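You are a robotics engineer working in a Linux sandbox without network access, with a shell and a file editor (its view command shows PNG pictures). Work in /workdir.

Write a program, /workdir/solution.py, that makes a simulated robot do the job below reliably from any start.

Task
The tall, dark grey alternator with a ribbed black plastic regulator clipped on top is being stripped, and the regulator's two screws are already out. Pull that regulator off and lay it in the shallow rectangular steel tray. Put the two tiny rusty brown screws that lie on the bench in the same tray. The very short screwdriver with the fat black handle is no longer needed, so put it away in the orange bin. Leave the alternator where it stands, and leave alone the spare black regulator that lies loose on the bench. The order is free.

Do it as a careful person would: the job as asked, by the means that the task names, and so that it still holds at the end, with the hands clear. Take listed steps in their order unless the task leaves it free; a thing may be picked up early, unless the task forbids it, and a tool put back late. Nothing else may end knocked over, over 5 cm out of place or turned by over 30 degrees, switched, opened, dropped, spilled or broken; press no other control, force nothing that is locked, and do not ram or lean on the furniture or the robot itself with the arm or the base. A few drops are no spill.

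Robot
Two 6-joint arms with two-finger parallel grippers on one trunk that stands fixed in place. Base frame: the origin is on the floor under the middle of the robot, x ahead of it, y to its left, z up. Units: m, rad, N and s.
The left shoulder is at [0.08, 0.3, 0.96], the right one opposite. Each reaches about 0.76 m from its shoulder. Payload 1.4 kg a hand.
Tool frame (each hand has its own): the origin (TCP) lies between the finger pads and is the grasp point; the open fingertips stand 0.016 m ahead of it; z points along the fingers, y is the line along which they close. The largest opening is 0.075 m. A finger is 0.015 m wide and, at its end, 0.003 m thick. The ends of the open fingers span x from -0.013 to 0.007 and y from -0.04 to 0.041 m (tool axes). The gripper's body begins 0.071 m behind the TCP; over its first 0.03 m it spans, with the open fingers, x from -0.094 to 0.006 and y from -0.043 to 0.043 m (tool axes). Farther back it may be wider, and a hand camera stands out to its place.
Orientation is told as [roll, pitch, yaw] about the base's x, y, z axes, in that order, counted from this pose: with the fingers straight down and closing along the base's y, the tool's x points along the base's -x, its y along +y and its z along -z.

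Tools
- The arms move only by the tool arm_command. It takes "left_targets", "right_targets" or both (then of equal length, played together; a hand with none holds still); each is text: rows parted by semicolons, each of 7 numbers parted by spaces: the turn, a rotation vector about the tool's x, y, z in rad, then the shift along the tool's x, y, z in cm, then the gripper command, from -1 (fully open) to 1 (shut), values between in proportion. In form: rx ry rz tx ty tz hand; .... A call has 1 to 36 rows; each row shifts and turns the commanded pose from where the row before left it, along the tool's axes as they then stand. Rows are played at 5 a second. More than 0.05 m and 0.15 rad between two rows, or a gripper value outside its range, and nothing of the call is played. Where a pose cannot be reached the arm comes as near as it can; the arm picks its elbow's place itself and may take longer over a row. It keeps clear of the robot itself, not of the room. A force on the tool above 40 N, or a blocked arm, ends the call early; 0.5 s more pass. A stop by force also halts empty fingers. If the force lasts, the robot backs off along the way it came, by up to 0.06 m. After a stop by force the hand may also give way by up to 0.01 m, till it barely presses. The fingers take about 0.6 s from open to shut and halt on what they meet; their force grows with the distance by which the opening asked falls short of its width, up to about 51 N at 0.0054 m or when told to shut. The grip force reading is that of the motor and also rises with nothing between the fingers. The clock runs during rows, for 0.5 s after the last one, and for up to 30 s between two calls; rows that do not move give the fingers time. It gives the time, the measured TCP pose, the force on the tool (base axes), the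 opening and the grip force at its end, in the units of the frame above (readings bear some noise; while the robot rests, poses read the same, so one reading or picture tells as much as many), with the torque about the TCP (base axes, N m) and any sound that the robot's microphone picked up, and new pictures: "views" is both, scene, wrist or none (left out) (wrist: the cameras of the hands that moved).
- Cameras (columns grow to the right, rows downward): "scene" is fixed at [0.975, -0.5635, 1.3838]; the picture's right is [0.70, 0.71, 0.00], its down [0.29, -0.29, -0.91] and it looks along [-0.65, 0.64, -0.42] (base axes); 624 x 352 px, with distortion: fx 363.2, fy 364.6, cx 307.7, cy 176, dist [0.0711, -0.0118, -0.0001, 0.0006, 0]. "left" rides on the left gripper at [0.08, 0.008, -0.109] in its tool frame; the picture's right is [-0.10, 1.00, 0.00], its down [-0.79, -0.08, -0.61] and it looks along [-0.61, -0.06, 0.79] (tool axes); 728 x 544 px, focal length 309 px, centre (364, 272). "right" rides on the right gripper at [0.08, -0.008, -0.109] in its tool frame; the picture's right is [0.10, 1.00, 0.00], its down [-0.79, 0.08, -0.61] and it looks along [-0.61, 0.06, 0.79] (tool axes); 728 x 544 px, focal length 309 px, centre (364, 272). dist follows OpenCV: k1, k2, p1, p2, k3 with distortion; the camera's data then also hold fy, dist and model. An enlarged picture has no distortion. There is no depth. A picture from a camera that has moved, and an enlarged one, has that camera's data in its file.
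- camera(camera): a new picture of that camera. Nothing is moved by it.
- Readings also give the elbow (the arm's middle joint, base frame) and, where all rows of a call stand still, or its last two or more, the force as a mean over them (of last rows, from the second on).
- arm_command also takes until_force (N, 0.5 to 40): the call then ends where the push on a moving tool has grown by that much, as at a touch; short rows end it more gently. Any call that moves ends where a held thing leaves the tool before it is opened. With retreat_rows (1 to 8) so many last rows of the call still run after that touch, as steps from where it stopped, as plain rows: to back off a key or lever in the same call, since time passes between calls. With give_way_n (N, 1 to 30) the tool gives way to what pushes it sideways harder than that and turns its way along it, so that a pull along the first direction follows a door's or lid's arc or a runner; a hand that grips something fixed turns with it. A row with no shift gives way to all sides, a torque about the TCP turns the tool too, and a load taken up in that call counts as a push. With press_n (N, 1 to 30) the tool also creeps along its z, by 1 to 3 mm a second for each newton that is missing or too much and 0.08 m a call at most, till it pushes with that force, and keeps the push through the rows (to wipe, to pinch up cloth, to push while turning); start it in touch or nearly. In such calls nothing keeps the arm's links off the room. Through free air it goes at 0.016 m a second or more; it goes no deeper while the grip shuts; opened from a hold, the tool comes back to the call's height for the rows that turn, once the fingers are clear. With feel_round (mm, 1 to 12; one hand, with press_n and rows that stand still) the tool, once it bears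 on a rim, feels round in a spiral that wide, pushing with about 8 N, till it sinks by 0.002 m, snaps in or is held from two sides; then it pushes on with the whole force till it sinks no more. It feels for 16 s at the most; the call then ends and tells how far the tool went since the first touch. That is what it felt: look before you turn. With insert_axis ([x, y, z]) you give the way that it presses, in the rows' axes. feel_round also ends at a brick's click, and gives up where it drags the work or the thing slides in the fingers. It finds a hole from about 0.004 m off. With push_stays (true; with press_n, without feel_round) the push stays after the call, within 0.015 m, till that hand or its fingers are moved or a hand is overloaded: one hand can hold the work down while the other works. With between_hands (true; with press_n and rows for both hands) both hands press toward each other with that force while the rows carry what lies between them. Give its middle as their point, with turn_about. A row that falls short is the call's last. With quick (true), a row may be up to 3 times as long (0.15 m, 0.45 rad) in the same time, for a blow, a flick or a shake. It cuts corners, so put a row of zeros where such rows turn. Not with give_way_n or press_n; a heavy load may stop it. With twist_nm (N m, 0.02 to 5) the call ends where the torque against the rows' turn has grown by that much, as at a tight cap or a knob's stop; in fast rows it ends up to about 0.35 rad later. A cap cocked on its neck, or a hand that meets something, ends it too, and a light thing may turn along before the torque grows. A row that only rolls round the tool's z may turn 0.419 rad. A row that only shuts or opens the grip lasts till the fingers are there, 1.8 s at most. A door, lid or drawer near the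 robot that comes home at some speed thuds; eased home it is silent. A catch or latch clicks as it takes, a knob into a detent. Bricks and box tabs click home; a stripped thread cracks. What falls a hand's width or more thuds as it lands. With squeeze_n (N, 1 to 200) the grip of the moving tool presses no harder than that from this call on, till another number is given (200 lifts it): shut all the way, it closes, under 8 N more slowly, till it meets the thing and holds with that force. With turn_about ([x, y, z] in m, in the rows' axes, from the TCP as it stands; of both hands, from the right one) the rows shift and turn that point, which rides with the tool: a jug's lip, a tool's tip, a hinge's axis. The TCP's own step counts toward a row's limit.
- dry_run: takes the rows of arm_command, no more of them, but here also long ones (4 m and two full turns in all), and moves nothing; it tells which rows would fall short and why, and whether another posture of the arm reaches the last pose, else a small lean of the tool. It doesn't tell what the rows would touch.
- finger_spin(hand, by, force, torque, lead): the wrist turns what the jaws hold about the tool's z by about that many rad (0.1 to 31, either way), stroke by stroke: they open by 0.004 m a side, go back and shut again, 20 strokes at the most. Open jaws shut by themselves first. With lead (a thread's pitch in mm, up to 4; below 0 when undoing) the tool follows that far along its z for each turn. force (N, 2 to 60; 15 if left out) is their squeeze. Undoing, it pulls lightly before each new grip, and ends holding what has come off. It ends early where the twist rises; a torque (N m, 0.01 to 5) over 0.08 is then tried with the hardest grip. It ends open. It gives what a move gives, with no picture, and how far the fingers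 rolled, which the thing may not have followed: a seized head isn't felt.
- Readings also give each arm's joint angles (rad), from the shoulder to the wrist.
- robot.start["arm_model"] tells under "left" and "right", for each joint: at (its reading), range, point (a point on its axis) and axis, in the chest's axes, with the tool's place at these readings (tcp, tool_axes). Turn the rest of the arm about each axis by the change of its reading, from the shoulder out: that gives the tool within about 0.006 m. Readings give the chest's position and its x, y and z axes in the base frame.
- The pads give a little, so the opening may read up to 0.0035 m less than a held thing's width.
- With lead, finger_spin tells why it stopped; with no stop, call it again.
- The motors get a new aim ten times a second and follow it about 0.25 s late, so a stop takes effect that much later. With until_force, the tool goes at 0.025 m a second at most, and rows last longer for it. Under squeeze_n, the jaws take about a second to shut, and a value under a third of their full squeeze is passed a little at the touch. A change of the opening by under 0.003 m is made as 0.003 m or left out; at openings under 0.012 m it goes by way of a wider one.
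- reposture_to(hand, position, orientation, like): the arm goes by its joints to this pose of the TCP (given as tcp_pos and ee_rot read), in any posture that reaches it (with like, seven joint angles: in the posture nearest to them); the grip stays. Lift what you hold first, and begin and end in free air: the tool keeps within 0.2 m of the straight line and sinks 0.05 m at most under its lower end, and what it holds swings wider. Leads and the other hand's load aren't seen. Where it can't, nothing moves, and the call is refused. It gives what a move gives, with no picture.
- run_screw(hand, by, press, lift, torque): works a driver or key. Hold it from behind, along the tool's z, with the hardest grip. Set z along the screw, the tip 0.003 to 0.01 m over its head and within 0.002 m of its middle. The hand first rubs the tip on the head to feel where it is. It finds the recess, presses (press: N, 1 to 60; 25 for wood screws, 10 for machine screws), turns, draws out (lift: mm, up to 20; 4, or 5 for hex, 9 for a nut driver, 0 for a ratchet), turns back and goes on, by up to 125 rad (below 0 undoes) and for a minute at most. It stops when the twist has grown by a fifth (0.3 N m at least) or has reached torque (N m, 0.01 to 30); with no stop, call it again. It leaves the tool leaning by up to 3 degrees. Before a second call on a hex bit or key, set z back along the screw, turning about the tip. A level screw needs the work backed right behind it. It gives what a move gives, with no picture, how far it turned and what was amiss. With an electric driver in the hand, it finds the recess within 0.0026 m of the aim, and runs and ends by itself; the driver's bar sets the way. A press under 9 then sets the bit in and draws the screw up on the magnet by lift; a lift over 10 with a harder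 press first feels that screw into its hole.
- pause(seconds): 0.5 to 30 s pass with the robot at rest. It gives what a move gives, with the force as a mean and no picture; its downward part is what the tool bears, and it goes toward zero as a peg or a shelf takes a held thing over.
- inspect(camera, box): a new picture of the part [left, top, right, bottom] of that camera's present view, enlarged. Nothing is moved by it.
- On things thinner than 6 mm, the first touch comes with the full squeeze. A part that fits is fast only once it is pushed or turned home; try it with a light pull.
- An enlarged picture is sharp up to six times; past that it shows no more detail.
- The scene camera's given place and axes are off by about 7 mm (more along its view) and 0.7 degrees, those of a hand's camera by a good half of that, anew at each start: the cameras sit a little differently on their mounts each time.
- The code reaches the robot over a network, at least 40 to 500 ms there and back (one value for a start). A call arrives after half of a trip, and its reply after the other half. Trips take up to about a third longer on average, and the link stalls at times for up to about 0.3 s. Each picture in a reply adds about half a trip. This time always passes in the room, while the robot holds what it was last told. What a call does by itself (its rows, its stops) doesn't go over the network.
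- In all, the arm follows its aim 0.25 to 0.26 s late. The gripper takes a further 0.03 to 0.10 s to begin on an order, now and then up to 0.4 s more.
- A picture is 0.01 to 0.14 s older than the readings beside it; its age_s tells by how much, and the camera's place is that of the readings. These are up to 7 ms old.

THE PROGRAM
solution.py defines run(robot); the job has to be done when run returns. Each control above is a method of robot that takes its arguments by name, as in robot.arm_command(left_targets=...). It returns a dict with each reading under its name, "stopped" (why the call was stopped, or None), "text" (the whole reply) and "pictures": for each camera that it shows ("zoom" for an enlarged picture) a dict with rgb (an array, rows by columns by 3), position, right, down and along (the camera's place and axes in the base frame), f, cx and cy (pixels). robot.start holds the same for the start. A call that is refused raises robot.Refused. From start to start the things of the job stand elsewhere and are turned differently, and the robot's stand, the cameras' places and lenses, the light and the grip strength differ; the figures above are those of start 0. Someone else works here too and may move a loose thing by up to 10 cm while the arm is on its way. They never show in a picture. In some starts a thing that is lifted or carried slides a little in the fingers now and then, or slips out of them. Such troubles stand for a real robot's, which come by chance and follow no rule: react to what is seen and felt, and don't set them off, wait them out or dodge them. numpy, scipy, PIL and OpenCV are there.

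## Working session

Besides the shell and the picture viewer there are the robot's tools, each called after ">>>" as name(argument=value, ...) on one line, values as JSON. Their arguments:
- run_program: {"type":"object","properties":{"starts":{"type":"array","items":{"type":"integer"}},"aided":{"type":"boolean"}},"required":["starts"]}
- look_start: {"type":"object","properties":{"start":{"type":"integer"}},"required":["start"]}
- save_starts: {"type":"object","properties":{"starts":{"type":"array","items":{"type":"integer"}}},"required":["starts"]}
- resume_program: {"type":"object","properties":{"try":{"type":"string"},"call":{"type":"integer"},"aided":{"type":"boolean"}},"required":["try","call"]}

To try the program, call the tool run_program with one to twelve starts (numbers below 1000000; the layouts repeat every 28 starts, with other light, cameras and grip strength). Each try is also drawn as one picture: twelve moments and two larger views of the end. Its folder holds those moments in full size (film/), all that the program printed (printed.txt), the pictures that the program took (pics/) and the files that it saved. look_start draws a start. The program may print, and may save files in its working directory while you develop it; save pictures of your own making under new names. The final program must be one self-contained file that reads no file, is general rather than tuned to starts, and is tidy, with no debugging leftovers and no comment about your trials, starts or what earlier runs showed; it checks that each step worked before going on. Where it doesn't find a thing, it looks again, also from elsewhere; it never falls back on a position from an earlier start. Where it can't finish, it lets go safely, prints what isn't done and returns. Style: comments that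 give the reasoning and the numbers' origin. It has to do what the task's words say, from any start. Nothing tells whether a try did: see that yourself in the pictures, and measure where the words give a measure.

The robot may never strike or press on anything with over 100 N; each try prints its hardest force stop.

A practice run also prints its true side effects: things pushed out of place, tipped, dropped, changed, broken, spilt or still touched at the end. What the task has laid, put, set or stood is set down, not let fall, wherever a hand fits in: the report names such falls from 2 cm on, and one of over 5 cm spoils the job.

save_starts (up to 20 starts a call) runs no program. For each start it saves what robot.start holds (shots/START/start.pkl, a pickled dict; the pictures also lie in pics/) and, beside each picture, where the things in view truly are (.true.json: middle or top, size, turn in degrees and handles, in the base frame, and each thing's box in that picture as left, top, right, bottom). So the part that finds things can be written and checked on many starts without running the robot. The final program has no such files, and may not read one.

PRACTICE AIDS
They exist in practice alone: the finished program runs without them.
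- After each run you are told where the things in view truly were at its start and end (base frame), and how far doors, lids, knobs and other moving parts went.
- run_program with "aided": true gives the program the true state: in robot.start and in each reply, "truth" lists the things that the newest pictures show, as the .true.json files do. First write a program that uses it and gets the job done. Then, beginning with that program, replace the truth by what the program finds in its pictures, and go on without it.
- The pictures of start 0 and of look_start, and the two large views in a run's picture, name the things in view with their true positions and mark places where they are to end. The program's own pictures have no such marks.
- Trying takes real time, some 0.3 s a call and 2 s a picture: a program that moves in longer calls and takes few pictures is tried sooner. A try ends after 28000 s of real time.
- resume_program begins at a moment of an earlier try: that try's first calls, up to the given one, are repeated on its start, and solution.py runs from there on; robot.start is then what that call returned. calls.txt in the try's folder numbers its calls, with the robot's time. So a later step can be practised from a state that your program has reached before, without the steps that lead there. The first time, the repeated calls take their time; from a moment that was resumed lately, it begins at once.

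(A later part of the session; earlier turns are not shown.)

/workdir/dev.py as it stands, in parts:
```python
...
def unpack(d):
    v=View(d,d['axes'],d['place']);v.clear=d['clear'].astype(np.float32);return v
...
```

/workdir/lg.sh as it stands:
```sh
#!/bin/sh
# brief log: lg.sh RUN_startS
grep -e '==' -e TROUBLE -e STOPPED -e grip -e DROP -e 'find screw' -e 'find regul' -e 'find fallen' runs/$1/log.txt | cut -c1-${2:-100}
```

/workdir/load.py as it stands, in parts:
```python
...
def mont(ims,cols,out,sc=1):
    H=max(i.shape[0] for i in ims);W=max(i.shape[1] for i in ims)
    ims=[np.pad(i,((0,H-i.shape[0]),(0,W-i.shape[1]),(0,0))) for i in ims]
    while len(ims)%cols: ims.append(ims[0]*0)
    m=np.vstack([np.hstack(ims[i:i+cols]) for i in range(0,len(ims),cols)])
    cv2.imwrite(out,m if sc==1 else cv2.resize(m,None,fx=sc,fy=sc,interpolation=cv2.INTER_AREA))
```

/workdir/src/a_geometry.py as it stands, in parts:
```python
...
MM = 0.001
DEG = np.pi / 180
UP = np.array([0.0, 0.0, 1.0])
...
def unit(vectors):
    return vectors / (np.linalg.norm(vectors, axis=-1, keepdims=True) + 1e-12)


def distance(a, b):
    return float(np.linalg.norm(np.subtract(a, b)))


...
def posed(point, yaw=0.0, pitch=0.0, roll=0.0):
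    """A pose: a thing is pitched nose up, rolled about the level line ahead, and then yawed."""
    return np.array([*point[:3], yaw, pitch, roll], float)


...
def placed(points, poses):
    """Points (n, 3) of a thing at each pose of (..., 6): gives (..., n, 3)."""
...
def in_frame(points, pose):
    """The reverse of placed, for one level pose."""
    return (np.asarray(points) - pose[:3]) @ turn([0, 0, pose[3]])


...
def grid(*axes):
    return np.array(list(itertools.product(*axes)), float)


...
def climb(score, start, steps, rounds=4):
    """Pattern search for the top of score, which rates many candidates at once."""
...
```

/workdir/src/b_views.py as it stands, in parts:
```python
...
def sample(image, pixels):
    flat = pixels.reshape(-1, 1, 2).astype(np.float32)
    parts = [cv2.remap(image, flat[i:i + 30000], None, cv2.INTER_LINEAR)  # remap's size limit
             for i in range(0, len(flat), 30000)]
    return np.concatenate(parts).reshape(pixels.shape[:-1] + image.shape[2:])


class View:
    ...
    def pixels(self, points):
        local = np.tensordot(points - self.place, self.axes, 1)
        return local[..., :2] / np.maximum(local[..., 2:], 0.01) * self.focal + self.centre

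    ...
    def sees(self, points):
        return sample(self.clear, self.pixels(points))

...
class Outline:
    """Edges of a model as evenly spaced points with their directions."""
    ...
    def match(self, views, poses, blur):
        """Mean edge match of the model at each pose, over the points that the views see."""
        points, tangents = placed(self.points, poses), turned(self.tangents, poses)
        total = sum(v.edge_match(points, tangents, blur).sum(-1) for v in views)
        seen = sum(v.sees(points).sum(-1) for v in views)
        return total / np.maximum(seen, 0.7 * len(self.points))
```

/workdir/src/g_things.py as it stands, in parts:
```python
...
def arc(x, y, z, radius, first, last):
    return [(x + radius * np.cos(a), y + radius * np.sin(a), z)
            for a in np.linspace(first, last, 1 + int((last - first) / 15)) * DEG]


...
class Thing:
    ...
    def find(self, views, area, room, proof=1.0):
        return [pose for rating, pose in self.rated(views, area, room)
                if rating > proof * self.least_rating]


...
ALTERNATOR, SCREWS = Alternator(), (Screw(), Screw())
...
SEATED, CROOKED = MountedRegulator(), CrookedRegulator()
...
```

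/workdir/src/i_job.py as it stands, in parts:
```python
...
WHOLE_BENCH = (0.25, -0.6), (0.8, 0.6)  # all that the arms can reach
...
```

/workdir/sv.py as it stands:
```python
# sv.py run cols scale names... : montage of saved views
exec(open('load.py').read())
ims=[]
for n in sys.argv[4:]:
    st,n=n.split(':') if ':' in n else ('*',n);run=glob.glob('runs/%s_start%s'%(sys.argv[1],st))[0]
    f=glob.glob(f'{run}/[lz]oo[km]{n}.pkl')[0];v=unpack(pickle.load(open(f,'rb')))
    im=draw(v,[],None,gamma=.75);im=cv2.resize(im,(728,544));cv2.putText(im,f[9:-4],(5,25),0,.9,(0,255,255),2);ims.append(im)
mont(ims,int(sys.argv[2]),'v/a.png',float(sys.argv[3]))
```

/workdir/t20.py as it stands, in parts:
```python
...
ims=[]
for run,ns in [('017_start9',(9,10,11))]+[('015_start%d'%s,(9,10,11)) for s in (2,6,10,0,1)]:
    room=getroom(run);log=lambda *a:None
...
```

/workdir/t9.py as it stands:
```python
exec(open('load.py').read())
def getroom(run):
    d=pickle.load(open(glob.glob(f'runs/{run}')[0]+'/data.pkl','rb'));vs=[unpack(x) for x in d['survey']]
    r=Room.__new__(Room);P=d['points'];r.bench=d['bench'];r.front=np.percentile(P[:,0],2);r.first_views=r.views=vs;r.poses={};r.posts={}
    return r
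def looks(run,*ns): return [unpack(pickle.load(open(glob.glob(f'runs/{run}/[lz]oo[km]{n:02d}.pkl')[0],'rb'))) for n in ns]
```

>>> run_program(starts=[14,15,16])

```text
start 14: the program ran to its end; ended at 505 s after 304 calls; force stops 0; side effects: none; picture: runs/020_start14/film.png
truly, at the start (base frame, m): worn regulator middle [0.548, 0.036, 1.022], turned -78.0 degrees; regulator screw middle [0.461, -0.113, 0.886], turned -18.0 degrees; steel parts tray middle [0.56, -0.125, 0.891], turned 0.0 degrees; stubby screwdriver middle [0.595, 0.237, 0.896], turned -90.0 degrees; orange parts bin middle [0.54, -0.25, 0.915], turned 0.0 degrees; red test lead middle [0.451, 0.185, 0.831]; red tool tin middle [0.521, 0.413, 0.892], turned -19.0 degrees; black test lead middle [0.451, 0.154, 0.806]; red test probe middle [0.484, 0.151, 0.885], turned -22.0 degrees; multimeter dial middle [0.603, 0.312, 0.915], turned to 0.0 degrees (shut -100.0, open 100.0); digital multimeter middle [0.612, 0.313, 0.901], turned -86.0 degrees; red tin lid middle [0.541, 0.469, 0.892], turned to 180.0 degrees (shut 0.0, open 180.0); black test probe middle [0.519, 0.089, 0.885], turned -26.0 degrees; cross-peen hammer middle [0.51, -0.535, 0.894], turned -102.0 degrees; spare regulator middle [0.637, 0.166, 0.894], turned -138.0 degrees; short brown hose middle [0.641, 0.487, 0.886]
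truly, at the end (base frame, m): worn regulator middle [0.577, -0.127, 0.898], turned -91.0 degrees; steel parts tray top [0.559, -0.125, 0.883], turned 0.0 degrees; regulator screw middle [0.508, -0.148, 0.888], turned -38.0 degrees; steel parts tray middle [0.559, -0.125, 0.891], turned 0.0 degrees; regulator screw middle [0.513, -0.136, 0.89], turned -136.0 degrees; stubby screwdriver middle [0.546, -0.257, 0.897], turned -13.0 degrees; orange parts bin middle [0.54, -0.25, 0.915], turned 0.0 degrees; red test probe middle [0.484, 0.151, 0.885], turned -22.0 degrees; red tool tin middle [0.521, 0.413, 0.892], turned -19.0 degrees; red test lead middle [0.451, 0.185, 0.831]; cross-peen hammer middle [0.51, -0.535, 0.894], turned -102.0 degrees; multimeter dial middle [0.603, 0.312, 0.915], turned to 0.0 degrees (shut -100.0, open 100.0); red tin lid middle [0.541, 0.469, 0.892], turned to 180.0 degrees (shut 0.0, open 180.0); digital multimeter middle [0.612, 0.313, 0.901], turned -86.0 degrees; black test lead middle [0.451, 0.154, 0.806]; black test probe middle [0.519, 0.089, 0.885], turned -26.0 degrees
truly, parts that move: multimeter dial turns from -100 (shut) to 100 (open) degrees: 0 at the start, 0 to 0 on the way, 0 at the end; red tin lid turns from 0 (shut) to 180 (open) degrees: 180 at the start, 180 to 180 on the way, 180 at the end; small bench drawer slides from 0 (shut) to 320 (open) mm: 0 at the start, 0 to 0 on the way, 0 at the end; wrench socket turns from 0 (shut) to 360 (open) degrees: 0 at the start, 0 to 0 on the way, 0 at the end; yellow hold button slides from 0 (shut) to 2 (open) mm: -0 at the start, -0 to -0 on the way, -0 at the end; wrench direction switch slides from -3 (shut) to 3 (open) mm: -3 at the start, -3 to -3 on the way, -3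 at the end; wrench trigger slides from 0 (shut) to 7 (open) mm: -0 at the start, -0 to -0 on the way, -0 at the end; battery release button slides from 0 (shut) to 2 (open) mm: -0 at the start, -0 to -0 on the way, -0 at the end

start 15: the program ran to its end; ended at 526 s after 272 calls; force stops 0; side effects: none; picture: runs/020_start15/film.png
truly, at the start (base frame, m): worn regulator middle [0.598, 0.036, 1.022], turned -78.0 degrees; steel parts tray top [0.61, -0.125, 0.883], turned 0.0 degrees; regulator screw middle [0.509, -0.112, 0.886], turned -130.0 degrees; steel parts tray middle [0.61, -0.125, 0.891], turned 0.0 degrees; regulator screw middle [0.515, -0.077, 0.886], turned -129.0 degrees; stubby screwdriver middle [0.645, 0.237, 0.896], turned -90.0 degrees; orange parts bin middle [0.59, -0.25, 0.915], turned 0.0 degrees; red test lead middle [0.501, 0.185, 0.831]; black test lead middle [0.501, 0.154, 0.806]; red test probe middle [0.534, 0.151, 0.885], turned -22.0 degrees; red tool tin middle [0.571, 0.413, 0.892], turned -19.0 degrees; cross-peen hammer middle [0.56, -0.535, 0.894], turned -102.0 degrees; multimeter dial middle [0.653, 0.312, 0.915], turned to 0.0 degrees (shut -100.0, open 100.0); red tin lid middle [0.591, 0.469, 0.892], turned to 180.0 degrees (shut 0.0, open 180.0); digital multimeter middle [0.662, 0.313, 0.901], turned -86.0 degrees; black test probe middle [0.569, 0.089, 0.885], turned -26.0 degrees
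truly, at the end (base frame, m): worn regulator middle [0.629, -0.124, 0.898], turned -92.0 degrees; steel parts tray top [0.61, -0.125, 0.883], turned 0.0 degrees; regulator screw middle [0.564, -0.142, 0.89], turned -132.0 degrees; steel parts tray middle [0.61, -0.125, 0.891], turned 0.0 degrees; regulator screw middle [0.577, -0.008, 0.884], turned -63.0 degrees; stubby screwdriver middle [0.587, -0.249, 0.899], turned -89.0 degrees; orange parts bin middle [0.59, -0.25, 0.915], turned 0.0 degrees; red test probe middle [0.534, 0.151, 0.885], turned -22.0 degrees; red test lead middle [0.501, 0.185, 0.831]; red tool tin middle [0.571, 0.413, 0.892], turned -19.0 degrees; cross-peen hammer middle [0.56, -0.535, 0.894], turned -102.0 degrees; multimeter dial middle [0.653, 0.312, 0.915], turned to 0.0 degrees (shut -100.0, open 100.0); black test lead middle [0.501, 0.154, 0.806]; red tin lid middle [0.591, 0.469, 0.892], turned to 180.0 degrees (shut 0.0, open 180.0); black test probe middle [0.569, 0.089, 0.885], turned -26.0 degrees; digital multimeter middle [0.662, 0.313, 0.901], turned -86.0 degrees
truly, parts that move: multimeter dial turns from -100 (shut) to 100 (open) degrees: 0 at the start, 0 to 0 on the way, 0 at the end; red tin lid turns from 0 (shut) to 180 (open) degrees: 180 at the start, 180 to 180 on the way, 180 at the end; small bench drawer slides from 0 (shut) to 320 (open) mm: 0 at the start, 0 to 0 on the way, 0 at the end; wrench socket turns from 0 (shut) to 360 (open) degrees: 0 at the start, 0 to 0 on the way, 0 at the end; wrench trigger slides from 0 (shut) to 7 (open) mm: -0 at the start, -0 to -0 on the way, -0 at the end; wrench direction switch slides from -3 (shut) to 3 (open) mm: -3 at the start, -3 to -3 on the way, -3 at the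 end; yellow hold button slides from 0 (shut) to 2 (open) mm: -0 at the start, -0 to -0 on the way, -0 at the end; battery release button slides from 0 (shut) to 2 (open) mm: -0 at the start, -0 to -0 on the way, -0 at the end
Not done: the screw into the steel tray: no hand gets at the screw.

start 16: the program ran to its end; ended at 313 s after 191 calls; force stops 0; side effects: none; picture: runs/020_start16/film.png
truly, at the start (base frame, m): worn regulator middle [0.548, 0.036, 1.022], turned -78.0 degrees; steel parts tray top [0.56, -0.125, 0.883], turned 0.0 degrees; regulator screw middle [0.452, -0.145, 0.886], turned -19.0 degrees; steel parts tray middle [0.56, -0.125, 0.891], turned 0.0 degrees; regulator screw middle [0.452, 0.003, 0.886], turned 4.0 degrees; stubby screwdriver middle [0.595, 0.237, 0.896], turned -90.0 degrees; orange parts bin middle [0.54, -0.25, 0.915], turned 0.0 degrees; red test lead middle [0.451, 0.185, 0.831]; red tool tin middle [0.521, 0.413, 0.892], turned -19.0 degrees; black test lead middle [0.451, 0.154, 0.806]; red test probe middle [0.484, 0.151, 0.885], turned -22.0 degrees; multimeter dial middle [0.603, 0.312, 0.915], turned to 0.0 degrees (shut -100.0, open 100.0); digital multimeter middle [0.612, 0.313, 0.901], turned -86.0 degrees; red tin lid middle [0.541, 0.469, 0.892], turned to 180.0 degrees (shut 0.0, open 180.0); black test probe middle [0.519, 0.089, 0.885], turned -26.0 degrees; cross-peen hammer middle [0.51, -0.535, 0.894], turned -102.0 degrees
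truly, at the end (base frame, m): worn regulator middle [0.579, -0.128, 0.898], turned -90.0 degrees; steel parts tray top [0.56, -0.125, 0.883], turned 0.0 degrees; regulator screw middle [0.513, -0.106, 0.89], turned -30.0 degrees; steel parts tray middle [0.56, -0.125, 0.891], turned 0.0 degrees; regulator screw middle [0.513, -0.141, 0.89], turned -31.0 degrees; stubby screwdriver middle [0.541, -0.249, 0.899], turned -91.0 degrees; orange parts bin middle [0.54, -0.25, 0.915], turned 0.0 degrees; red tool tin middle [0.521, 0.413, 0.892], turned -19.0 degrees; red test probe middle [0.484, 0.151, 0.885], turned -22.0 degrees; cross-peen hammer middle [0.51, -0.535, 0.894], turned -102.0 degrees; red test lead middle [0.451, 0.185, 0.831]; multimeter dial middle [0.603, 0.312, 0.915], turned to 0.0 degrees (shut -100.0, open 100.0); red tin lid middle [0.541, 0.469, 0.892], turned to 180.0 degrees (shut 0.0, open 180.0); digital multimeter middle [0.612, 0.313, 0.901], turned -86.0 degrees; black test lead middle [0.452, 0.154, 0.806]; black test probe middle [0.519, 0.089, 0.885], turned -26.0 degrees
truly, parts that move: multimeter dial turns from -100 (shut) to 100 (open) degrees: 0 at the start, 0 to 0 on the way, 0 at the end; red tin lid turns from 0 (shut) to 180 (open) degrees: 180 at the start, 180 to 180 on the way, 180 at the end; wrench socket turns from 0 (shut) to 360 (open) degrees: 0 at the start, 0 to 0 on the way, 0 at the end; small bench drawer slides from 0 (shut) to 320 (open) mm: 0 at the start, 0 to 0 on the way, 0 at the end; wrench direction switch slides from -3 (shut) to 3 (open) mm: -3 at the start, -3 to -3 on the way, -3 at the end; wrench trigger slides from 0 (shut) to 7 (open) mm: -0 at the start, -0 to -0 on the way, -0 at the end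; battery release button slides from 0 (shut) to 2 (open) mm: -0 at the start, -0 to -0 on the way, -0 at the end; yellow hold button slides from 0 (shut) to 2 (open) mm: -0 at the start, -0 to -0 on the way, -0 at the end
```

```bash
cd /workdir; ./lg.sh 020_start15 130 | head -60; echo; ./lg.sh 020_start14 130
```

```text
  find regulator on the alternator 14 0.19 [ 588   33 1014] [11  0  0] | 0.08 [ 673  -98 1011] [7 0 0] | 0.06 [ 706 -278 1014] [-2
  find screwdriver 14 0.70 [628 237 889] [-1  0  0] | 0.29 [ 600 -186  889] [-1  0  0] | 0.15 [534 441 889] [-32   0   0]
  find screw 14 0.89 [516 -78 881] [0 0 0] | 0.85 [ 508 -114  881] [0 0 0] | 0.52 [477  99 881] [0 0 0]
  find screw 14 0.85 [ 508 -114  881] [0 0 0] | 0.52 [477  99 881] [0 0 0] | 0.33 [ 632 -181  881] [0 0 0]
== screw
  find screw 3 1.33 [514 -78 881] [0 0 0] | 0.22 [477  55 881] [0 0 0] | 0.22 [641 -79 881] [0 0 0]
  find screw 1 0.89 [565 -14 881] [0 0 0] | 0.51 [ 521 -116  881] [0 0 0] | 0.43 [557 -73 881] [0 0 0]
  find screw 3 0.69 [572 -11 881] [0 0 0] | 0.24 [476  58 881] [0 0 0] | 0.21 [631 -80 881] [0 0 0]
TROUBLE the right hand finds no room at the screw
== screw
  find screw 3 0.97 [573 -11 881] [0 0 0] | 0.25 [685 -78 881] [0 0 0] | 0.23 [477  60 881] [0 0 0]
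TROUBLE no hand gets at the screw
== screw
  find screw 3 0.93 [572 -13 881] [0 0 0] | 0.27 [681 -79 881] [0 0 0] | 0.26 [642 -79 881] [0 0 0]
TROUBLE no hand gets at the screw
== screw
  find screw 3 1.35 [ 508 -114  881] [0 0 0] | 0.32 [668 -79 881] [0 0 0] | 0.27 [ 573 -185  881] [0 0 0]
  find screw 1 1.33 [ 509 -114  881] [0 0 0] | 0.62 [ 552 -182  881] [0 0 0] | 0.34 [ 575 -185  881] [0 0 0]
  grip 8.7 [2.6 1.4 3.7]
== screw
  find screw 3 1.31 [ 566 -143  881] [0 0 0] | 0.39 [675 -78 881] [0 0 0] | 0.22 [637 -80 881] [0 0 0]
== screwdriver
  find screwdriver 3 1.05 [629 238 889] [0 0 0] | 1.05 [629 237 889] [0 0 0] | 0.21 [663 174 889] [-63   0   0]
  find screwdriver 1 1.19 [624 238 889] [-1  0  0] | 1.19 [624 238 889] [-1  0  0] | 0.28 [628 285 889] [-5  0  0]
  grip 25.8 [ 2.6 -0.3  2.2]
== screwdriver
  find screwdriver 3 0.99 [515 -41 889] [-1  0  0] | 0.99 [515 -41 889] [-1  0  0] | 0.24 [585  52 889] [67  0  0]
  find screwdriver 1 0.90 [514 -42 889] [-1  0  0] | 0.90 [514 -42 889] [-1  0  0] | 0.21 [513 -36 889] [16  0  0]
  grip 26.0 [-4.4 -1.9  0.1]
== screwdriver
  find screwdriver 3 1.18 [ 572 -252  889] [2 0 0] | 1.18 [ 573 -252  889] [2 0 0] | 0.73 [ 574 -252  889] [2 0 0]
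== regulator
  find regulator on the alternator 3 0.42 [ 586   30 1015] [11  0  0] | 0.42 [ 586   30 1015] [11  0  0] | 0.11 [ 656   25 1013] [
  find regulator on the alternator 1 0.45 [ 589   34 1014] [12  0  0] | 0.12 [ 603   -6 1019] [16  0  0] | 0.11 [ 618   37 1012] [
  grip 40.7 [ 5.2 -4.7  2.1]
== regulator
  find regulator on the alternator 3 0.13 [ 657  116 1017] [18  6  5] | 0.12 [ 589   11 1019] [38 14  5] | 0.11 [ 663   43 1015] [
  find regulator 3 0.60 [494 -50 889] [-10   0   0] | 0.60 [494 -50 889] [-11   0   0] | 0.04 [543  41 889] [62  0  0]
  find fallen regulator 3 0.17 [494 -51 888] [-11  12  -2] | 0.17 [494 -51 888] [-11  12  -2] | 0.10 [568  16 907] [43 18 14]
  find fallen regulator 3 0.40 [494 -50 888] [-11   0  -1] | 0.12 [586 -21 896] [-28  18  -4] | 0.11 [532  43 893] [92 36 35]
  find regulator 1 0.71 [498 -50 887] [-11   0   0] | 0.71 [498 -50 887] [-11   0   0] | 0.09 [540 -59 891] [-186    0    0]
  grip 40.7 [ 0.2 -0.1  1.7]
== regulator
  find regulator 3 0.57 [ 613 -127  890] [-2  0  0] | 0.57 [ 613 -127  890] [-2  0  0] | 0.07 [ 501 -125  894] [92  0  0]
== screw
  find screw 3 0.93 [572 -13 881] [0 0 0] | 0.25 [623 146 881] [0 0 0] | 0.25 [687 -77 881] [0 0 0]
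TROUBLE no hand gets at the screw
== screw
  find screw 3 0.98 [572 -13 881] [0 0 0] | 0.24 [650 -13 881] [0 0 0] | 0.20 [477  61 881] [0 0 0]
TROUBLE no hand gets at the screw
== screw
  find screw 3 1.30 [ 565 -143  881] [0 0 0] | 0.26 [634 -80 881] [0 0 0] | 0.22 [611 -80 881] [0 0 0]
== screwdriver
  find screwdriver 3 1.16 [ 573 -252  889] [2 0 0] | 1.16 [ 573 -252  889] [2 0 0] | 0.67 [ 574 -253  889] [0 0 0]
== regulator
  find regulator 3 0.63 [ 613 -126  890] [-2  0  0] | 0.63 [ 613 -126  890] [-2  0  0] | 0.11 [ 655 -127  891] [-180    0    0]

  find regulator on the alternator 14 0.24 [ 533   29 1019] [12  0  0] | 0.08 [ 722  -17 1019] [175   0   0] | 0.06 [ 672 -283 102
  find screwdriver 14 0.66 [573 232 894] [-1  0  0] | 0.27 [611 163 894] [-62   0   0] | 0.17 [561 324 894] [15  0  0]
  find screw 14 0.61 [ 457 -119  886] [0 0 0] | 0.53 [ 462 -161  886] [0 0 0] | 0.41 [629 -79 886] [0 0 0]
  find screw 14 0.53 [ 462 -161  886] [0 0 0] | 0.41 [629 -79 886] [0 0 0] | 0.39 [425 220 886] [0 0 0]
== screw
  find screw 3 1.26 [ 458 -118  886] [0 0 0] | 0.21 [533 -78 886] [0 0 0] | 0.19 [592 -81 886] [0 0 0]
  find screw 1 0.85 [ 464 -117  886] [0 0 0] | 0.76 [ 482 -182  886] [0 0 0] | 0.17 [ 537 -198  886] [0 0 0]
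  grip 8.7 [-0.3 -0.5  2.1]
== screw
  find screw 3 1.29 [ 513 -146  886] [0 0 0] | 0.39 [626 -78 886] [0 0 0] | 0.16 [579 -83 886] [0 0 0]
== screw
  find screw 3 1.18 [ 463 -160  886] [0 0 0] | 0.23 [620 -82 886] [0 0 0] | 0.15 [600 -80 886] [0 0 0]
  find screw 1 0.78 [ 461 -159  886] [0 0 0] | 0.43 [ 525 -147  886] [0 0 0] | 0.20 [ 436 -207  886] [0 0 0]
  grip 8.5 [-2.4  0.1  0.3]
== screw
  find screw 3 1.28 [ 513 -114  886] [0 0 0] | 0.23 [631 -79 886] [0 0 0] | 0.21 [ 667 -216  886] [0 0 0]
== screwdriver
  find screwdriver 3 1.09 [576 233 894] [0 0 0] | 1.08 [576 233 894] [1 0 0] | 0.15 [580  92 894] [-2  0  0]
  find screwdriver 1 1.15 [570 234 894] [0 0 0] | 1.14 [570 234 894] [0 0 0] | 1.14 [571 234 894] [0 0 0]
  grip 25.9 [-6.9  0.6 -0.5]
== screwdriver
  find screwdriver 3 1.01 [456 -46 894] [-8  0  0] | 0.91 [456 -45 894] [-8  0  0] | 0.22 [527 -12 894] [-60   0   0]
  find screwdriver 1 0.72 [453 -44 894] [-7  0  0] | 0.35 [486 -61 894] [-47   0   0] | 0.19 [438 -42 894] [-6  0  0]
  grip 26.0 [2.2 1.4 3.7]
STOPPED stopped in row 11 (right hand): the held thing left the tool; the commanded pose is now the measured one 249.4
TROUBLE the screwdriver slipped out of the fingers
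== screwdriver
  find screwdriver 3 0.46 [ 526 -101  894] [5 0 0] | 0.28 [ 533 -188  894] [0 0 0] | 0.22 [ 515 -188  894] [1 0 0]
  find screwdriver 1 0.20 [ 535 -104  894] [22  0  0] | 0.09 [523 -99 894] [-11   0   0] | -0.17 [504 -89 894] [87  0  0]
  find screwdriver 3 0.28 [564  -5 894] [-8  0  0] | 0.27 [ 546 -192  894] [0 0 0] | 0.17 [ 517 -192  894] [0 0 0]
  find screwdriver 14 0.71 [ 529 -103  894] [2 0 0] | 0.70 [ 528 -103  894] [2 0 0] | 0.28 [611 164 894] [-58   0   0]
  find screwdriver 3 0.32 [ 552 -191  894] [1 0 0] | 0.31 [561 -11 894] [4 0 0] | 0.30 [558 -12 894] [8 0 0]
  find screwdriver 3 0.24 [564 -11 894] [0 0 0] | 0.23 [ 535 -192  894] [0 0 0] | 0.22 [534 -17 894] [-49   0   0]
  find screwdriver 3 0.44 [521 -99 894] [-4  0  0] | 0.43 [ 666 -175  894] [-69   0   0] | 0.34 [ 567 -191  894] [-1  0  0]
  find screwdriver 3 0.33 [ 524 -100  894] [-1  0  0] | 0.26 [ 521 -379  894] [-12   0   0] | 0.20 [ 524 -118  894] [1 0 0]
  find screwdriver 3 0.48 [ 520 -100  894] [0 0 0] | 0.41 [ 519 -100  894] [-2  0  0] | 0.21 [547   4 894] [56  0  0]
  grip 31.4 [3.4 0.4 2.1]
== screwdriver
  find screwdriver 3 0.81 [ 532 -258  894] [-14   0   0] | 0.81 [ 531 -258  894] [-14   0   0] | 0.47 [ 531 -258  894] [-16   0   
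== regulator
  find regulator on the alternator 3 0.49 [ 532   28 1018] [13  0  0] | 0.48 [ 532   28 1018] [13  0  0] | 0.10 [ 664  148 1019] [
  find regulator on the alternator 1 0.49 [ 533   28 1018] [13  0  0] | 0.14 [ 574   37 1019] [191   0   0] | 0.12 [ 565   -6 1019
  grip 40.7 [-1.2 -0.2  0.5]
== regulator
  find regulator 3 0.61 [ 559 -131  895] [-1  0  0] | 0.61 [ 559 -131  895] [-1  0  0] | 0.13 [ 681 -195  897] [-176    0    0]
== screw
  find screw 3 1.04 [ 510 -141  886] [0 0 0] | 0.67 [ 503 -155  886] [0 0 0] | 0.22 [598 -80 886] [0 0 0]
== screw
  find screw 3 0.65 [ 503 -155  886] [0 0 0] | 0.18 [634  25 886] [0 0 0]
== screwdriver
  find screwdriver 3 1.20 [ 531 -258  894] [-14   0   0] | 1.20 [ 531 -258  894] [-14   0   0] | 0.71 [ 531 -258  894] [-17   0   
== regulator
  find regulator 3 0.63 [ 559 -131  894] [-1  0  0] | 0.63 [ 559 -131  894] [-1  0  0] | 0.11 [ 600 -132  896] [-175    0    0]
```

View /workdir/runs/020_start15/film.png

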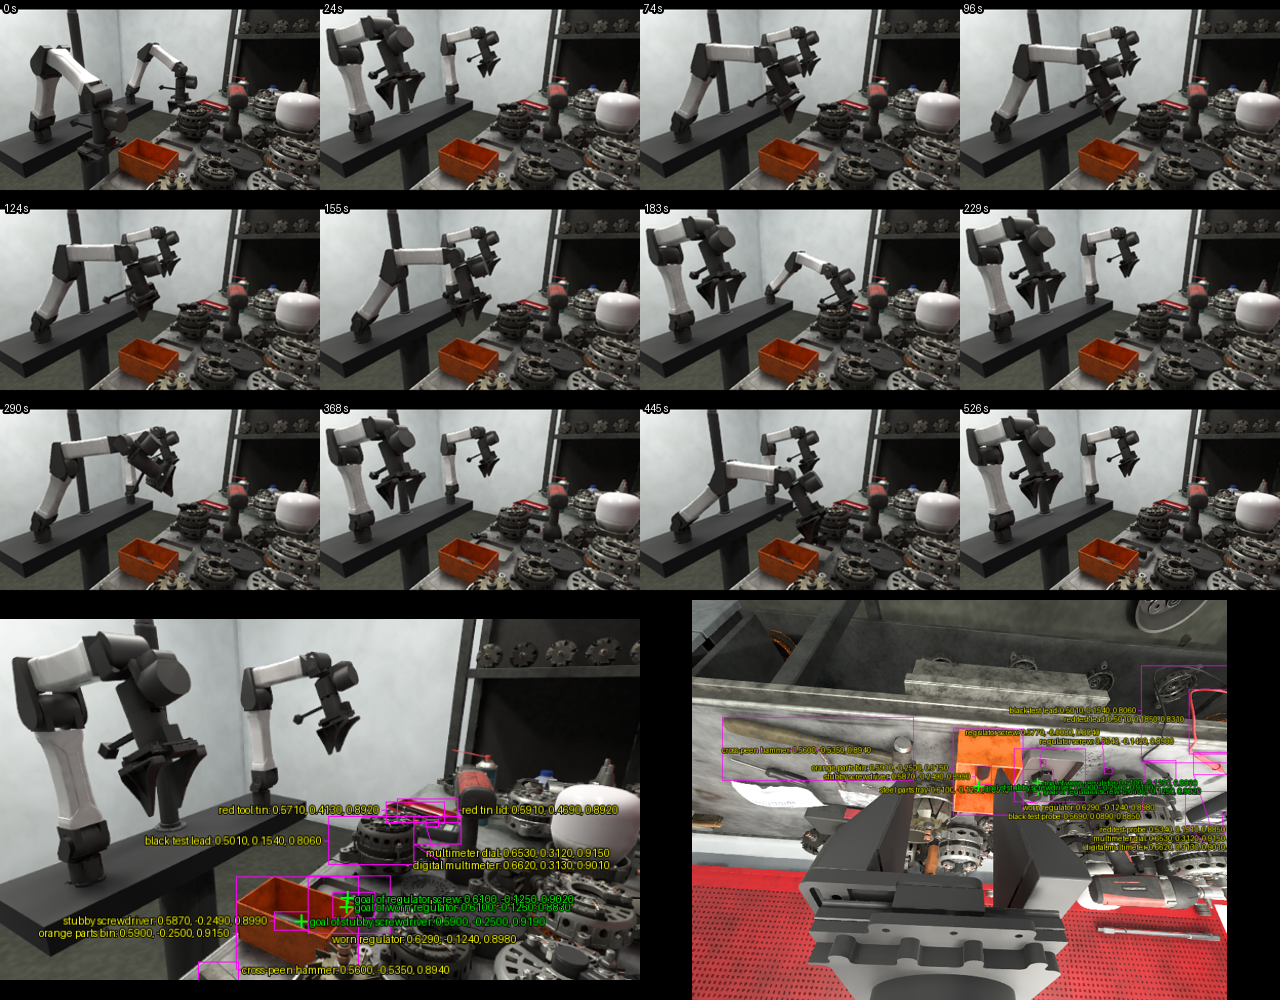

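```bash
cd /workdir; grep -n -e look -e zoom -e '==' runs/020_start15/log.txt | head -24 | tr '\n' ' '; cat > t23.py <<'E'
exec(open('t9.py').read())
run='020_start15';room=getroom(run)
P=posed((.586,.030,1.015),11.3*DEG)
ims=[]
def cyl(x,y,r,z): return [placed(np.array(arc(x,y,0,r,0,360))*MM,posed((*P[:2],room.bench+z*MM),P[3]))]
for n in map(int,sys.argv[1:]):
    v=looks(run,n)[0];K=4
    c=v.pixels(np.array([.58,0,.91])).astype(int);w,h=80,62
    im=(255*(v.rgb/255)**.6).astype(np.uint8)[...,::-1]
    im=cv2.resize(im,None,fx=K,fy=K,interpolation=cv2.INTER_CUBIC)
    for x,y,r,b,t in ALTERNATOR.posts/MM:
        for z in (b,t):
            px=(v.pixels(cyl(x,y,r,z)[0])+.5)*K
            cv2.polylines(im,[px.astype(np.int32)],False,(0,255,0) if z==b else (255,128,0),1,cv2.LINE_AA)
    ims.append(im[max(0,(c[1]-h)*K):(c[1]+h)*K,(c[0]-w)*K:(c[0]+w)*K][::-1,::-1])
mont(ims,2,'v/a.png',1)
E
python3 t23.py 4 6 7 8
```

```text
9:== screw 12:   look01 right 15:   look02 right 18:   look03 right 24:   look04 right 27:   zoom05 right 31:   look06 right 34:   look07 right 37:   look08 right 42:== screw 45:   look09 right 48:   look10 right 51:   look11 right 57:== screw 60:   look12 right 63:   look13 right 66:   look14 right 72:== screw 75:   look15 right 78:   look16 right 81:   look17 right 87:   look18 right 90:   zoom19 right 105:   look20 right 
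```

View /workdir/v/a.png

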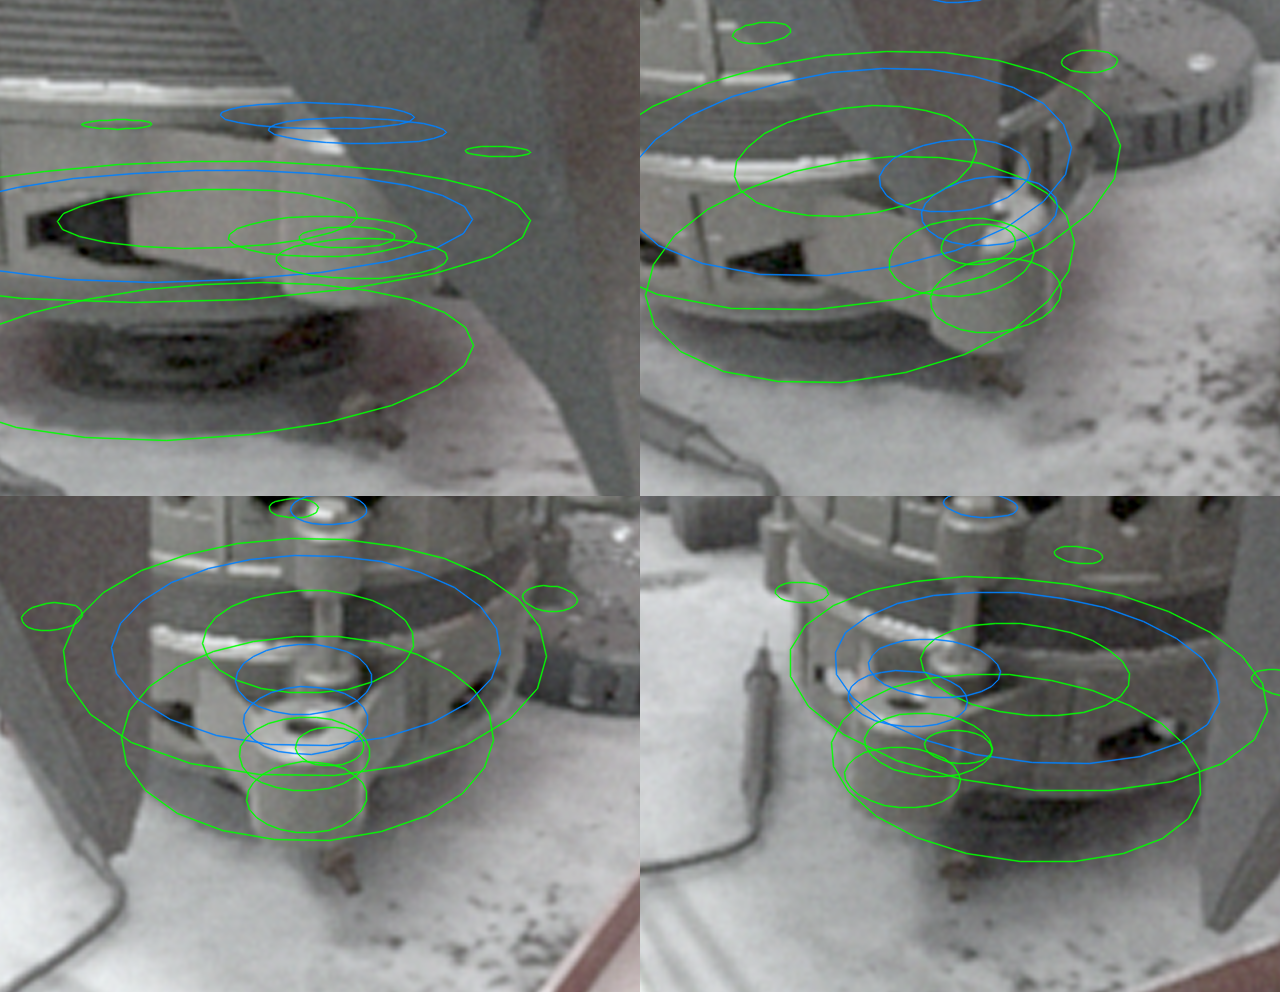

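```bash
cd /workdir; cat > t24.py <<'E'
exec(open('t9.py').read())
log=lambda *a:None
for run in ('020_start15','017_start11','017_start9','020_start14','020_start16'):
    room=getroom(run)
    vs=[unpack(pickle.load(open(f,'rb'))) for f in sorted(glob.glob(f'runs/{run}/look*.pkl'))]+room.views
    P=SEATED.find(room.views,WHOLE_BENCH,room,.7)[0]
    c=placed([(-.039,-.0385,0)],P)[0];c[2]=room.bench+.057
    vs=[v for v in vs if v.sees(c+grid((-.015,.015),(-.015,.015),(0,))).min()>.5 and distance(v.place,c)<.3 and v.place[2]>c[2]+.03][:14]
    top=Outline([np.array(arc(0,0,0,r,0,360))*MM for r in (11.5,4.5)],MM)
    tr=grid(*[np.arange(-8,9,2)*MM]*3,[0],[0],[0])+posed(c)
    b=tr[top.match(vs,tr,1).argmax()];b,r=climb(lambda p:top.match(vs,p,.8),b,posed([MM]*3))
    out=[]
    for rr in (10,11,12,13): out.append('%.2f'%Outline([np.array(arc(0,0,0,rr,0,360))*MM],MM).match(vs,b,.8))
    bot=Outline([np.array(arc(0,0,0,11.5,140,260))*MM],MM);zs=np.arange(-28,-10,1)
    rb=bot.match(vs,b+grid([0],[0],zs*MM,[0],[0],[0]),.8)
    print(run,len(vs),'%.2f'%r,in_frame(b[:3],P)[:2]*1e3,'top',round((b[2]-room.bench)*1e3,1),'reg',round((P[2]-room.bench)*1e3,1),out,'bottom',zs[rb.argmax()],'%.2f'%rb.max())
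E
python3 t24.py; python3 sv.py 020 1 1.3 15:05
```

```text
020_start15 14 0.52 [-42.  -41.2] top 59.8 reg 141.8 ['0.38', '0.49', '0.49', '0.34'] bottom -23 0.36
017_start11 14 0.57 [-39.1 -38.9] top 58.3 reg 142.9 ['0.39', '0.53', '0.51', '0.29'] bottom -23 0.41
017_start9 14 0.62 [-38.4 -39.5] top 58.6 reg 141.0 ['0.45', '0.59', '0.55', '0.29'] bottom -23 0.58
020_start14 14 0.51 [-39.9 -39.7] top 58.3 reg 140.4 ['0.41', '0.49', '0.49', '0.35'] bottom -24 0.40
020_start16 14 0.51 [-37.7 -40.9] top 58.4 reg 141.6 ['0.40', '0.50', '0.48', '0.34'] bottom -23 0.40
```

View /workdir/v/a.png

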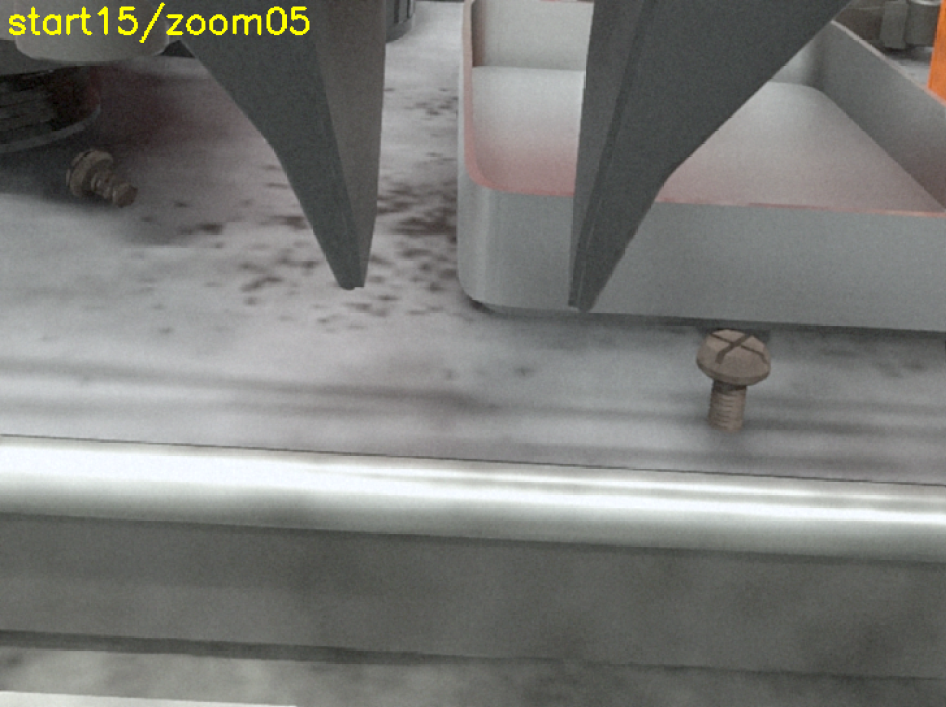

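```bash
cd /workdir; cat > t25.py <<'E'
exec(open('t9.py').read())
log=lambda *a:None
ims=[]
for run in ('020_start15','020_start14','020_start16','017_start11'):
    room=getroom(run)
    P=SEATED.find(room.views,WHOLE_BENCH,room,.7)[0];ax=placed([(.0445,0,0)],P)[0];ax[2]=room.bench
    vs=[unpack(pickle.load(open(f,'rb'))) for f in sorted(glob.glob(f'runs/{run}/look*.pkl'))]
    def sc(v):
        d=unit((ax-v.place)*[1,1,0]);s=np.cross(d,UP)
        return v.sees(ax+np.array([s*r+UP*z for r in(-.07,-.05,.05,.07) for z in(.02,.04)])).mean()
    vs=sorted([v for v in vs if sc(v)>.45],key=lambda v:(v.place[2]-ax[2])/distance(v.place,ax))[:2]
    for v in vs:
        d=unit((ax-v.place)*[1,1,0]);s=np.cross(d,UP);res=.35
        R,Z=np.meshgrid(np.arange(-110,110,res),np.arange(70,-20,-res))
        D=np.linalg.norm((ax-v.place)[:2]);a=np.arcsin(np.clip(R*MM/D,-1,1))  # tangent points
        pts=ax+(R*MM*np.cos(a))[...,None]*s-(R*MM*np.sin(a))[...,None]*d+Z[...,None]*MM*UP
        im=(255*(sample(v.rgb,v.pixels(pts))/255)**.6).astype(np.uint8)[...,::-1].copy()
        for r in range(-100,101,10):
            for z in range(0,61,10): cv2.circle(im,(int((r+110)/res),int((70-z)/res)),1,(0,0,255) if r%50==0 else (0,255,255),-1)
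        cv2.putText(im,'h%.0f D%.0f'%((v.place[2]-ax[2])*1e3,D*1e3),(0,15),0,.5,(0,255,0));ims.append(im)
mont(ims,2,'v/a.png',1)
E
python3 t25.py
```

```text
(no output)
```

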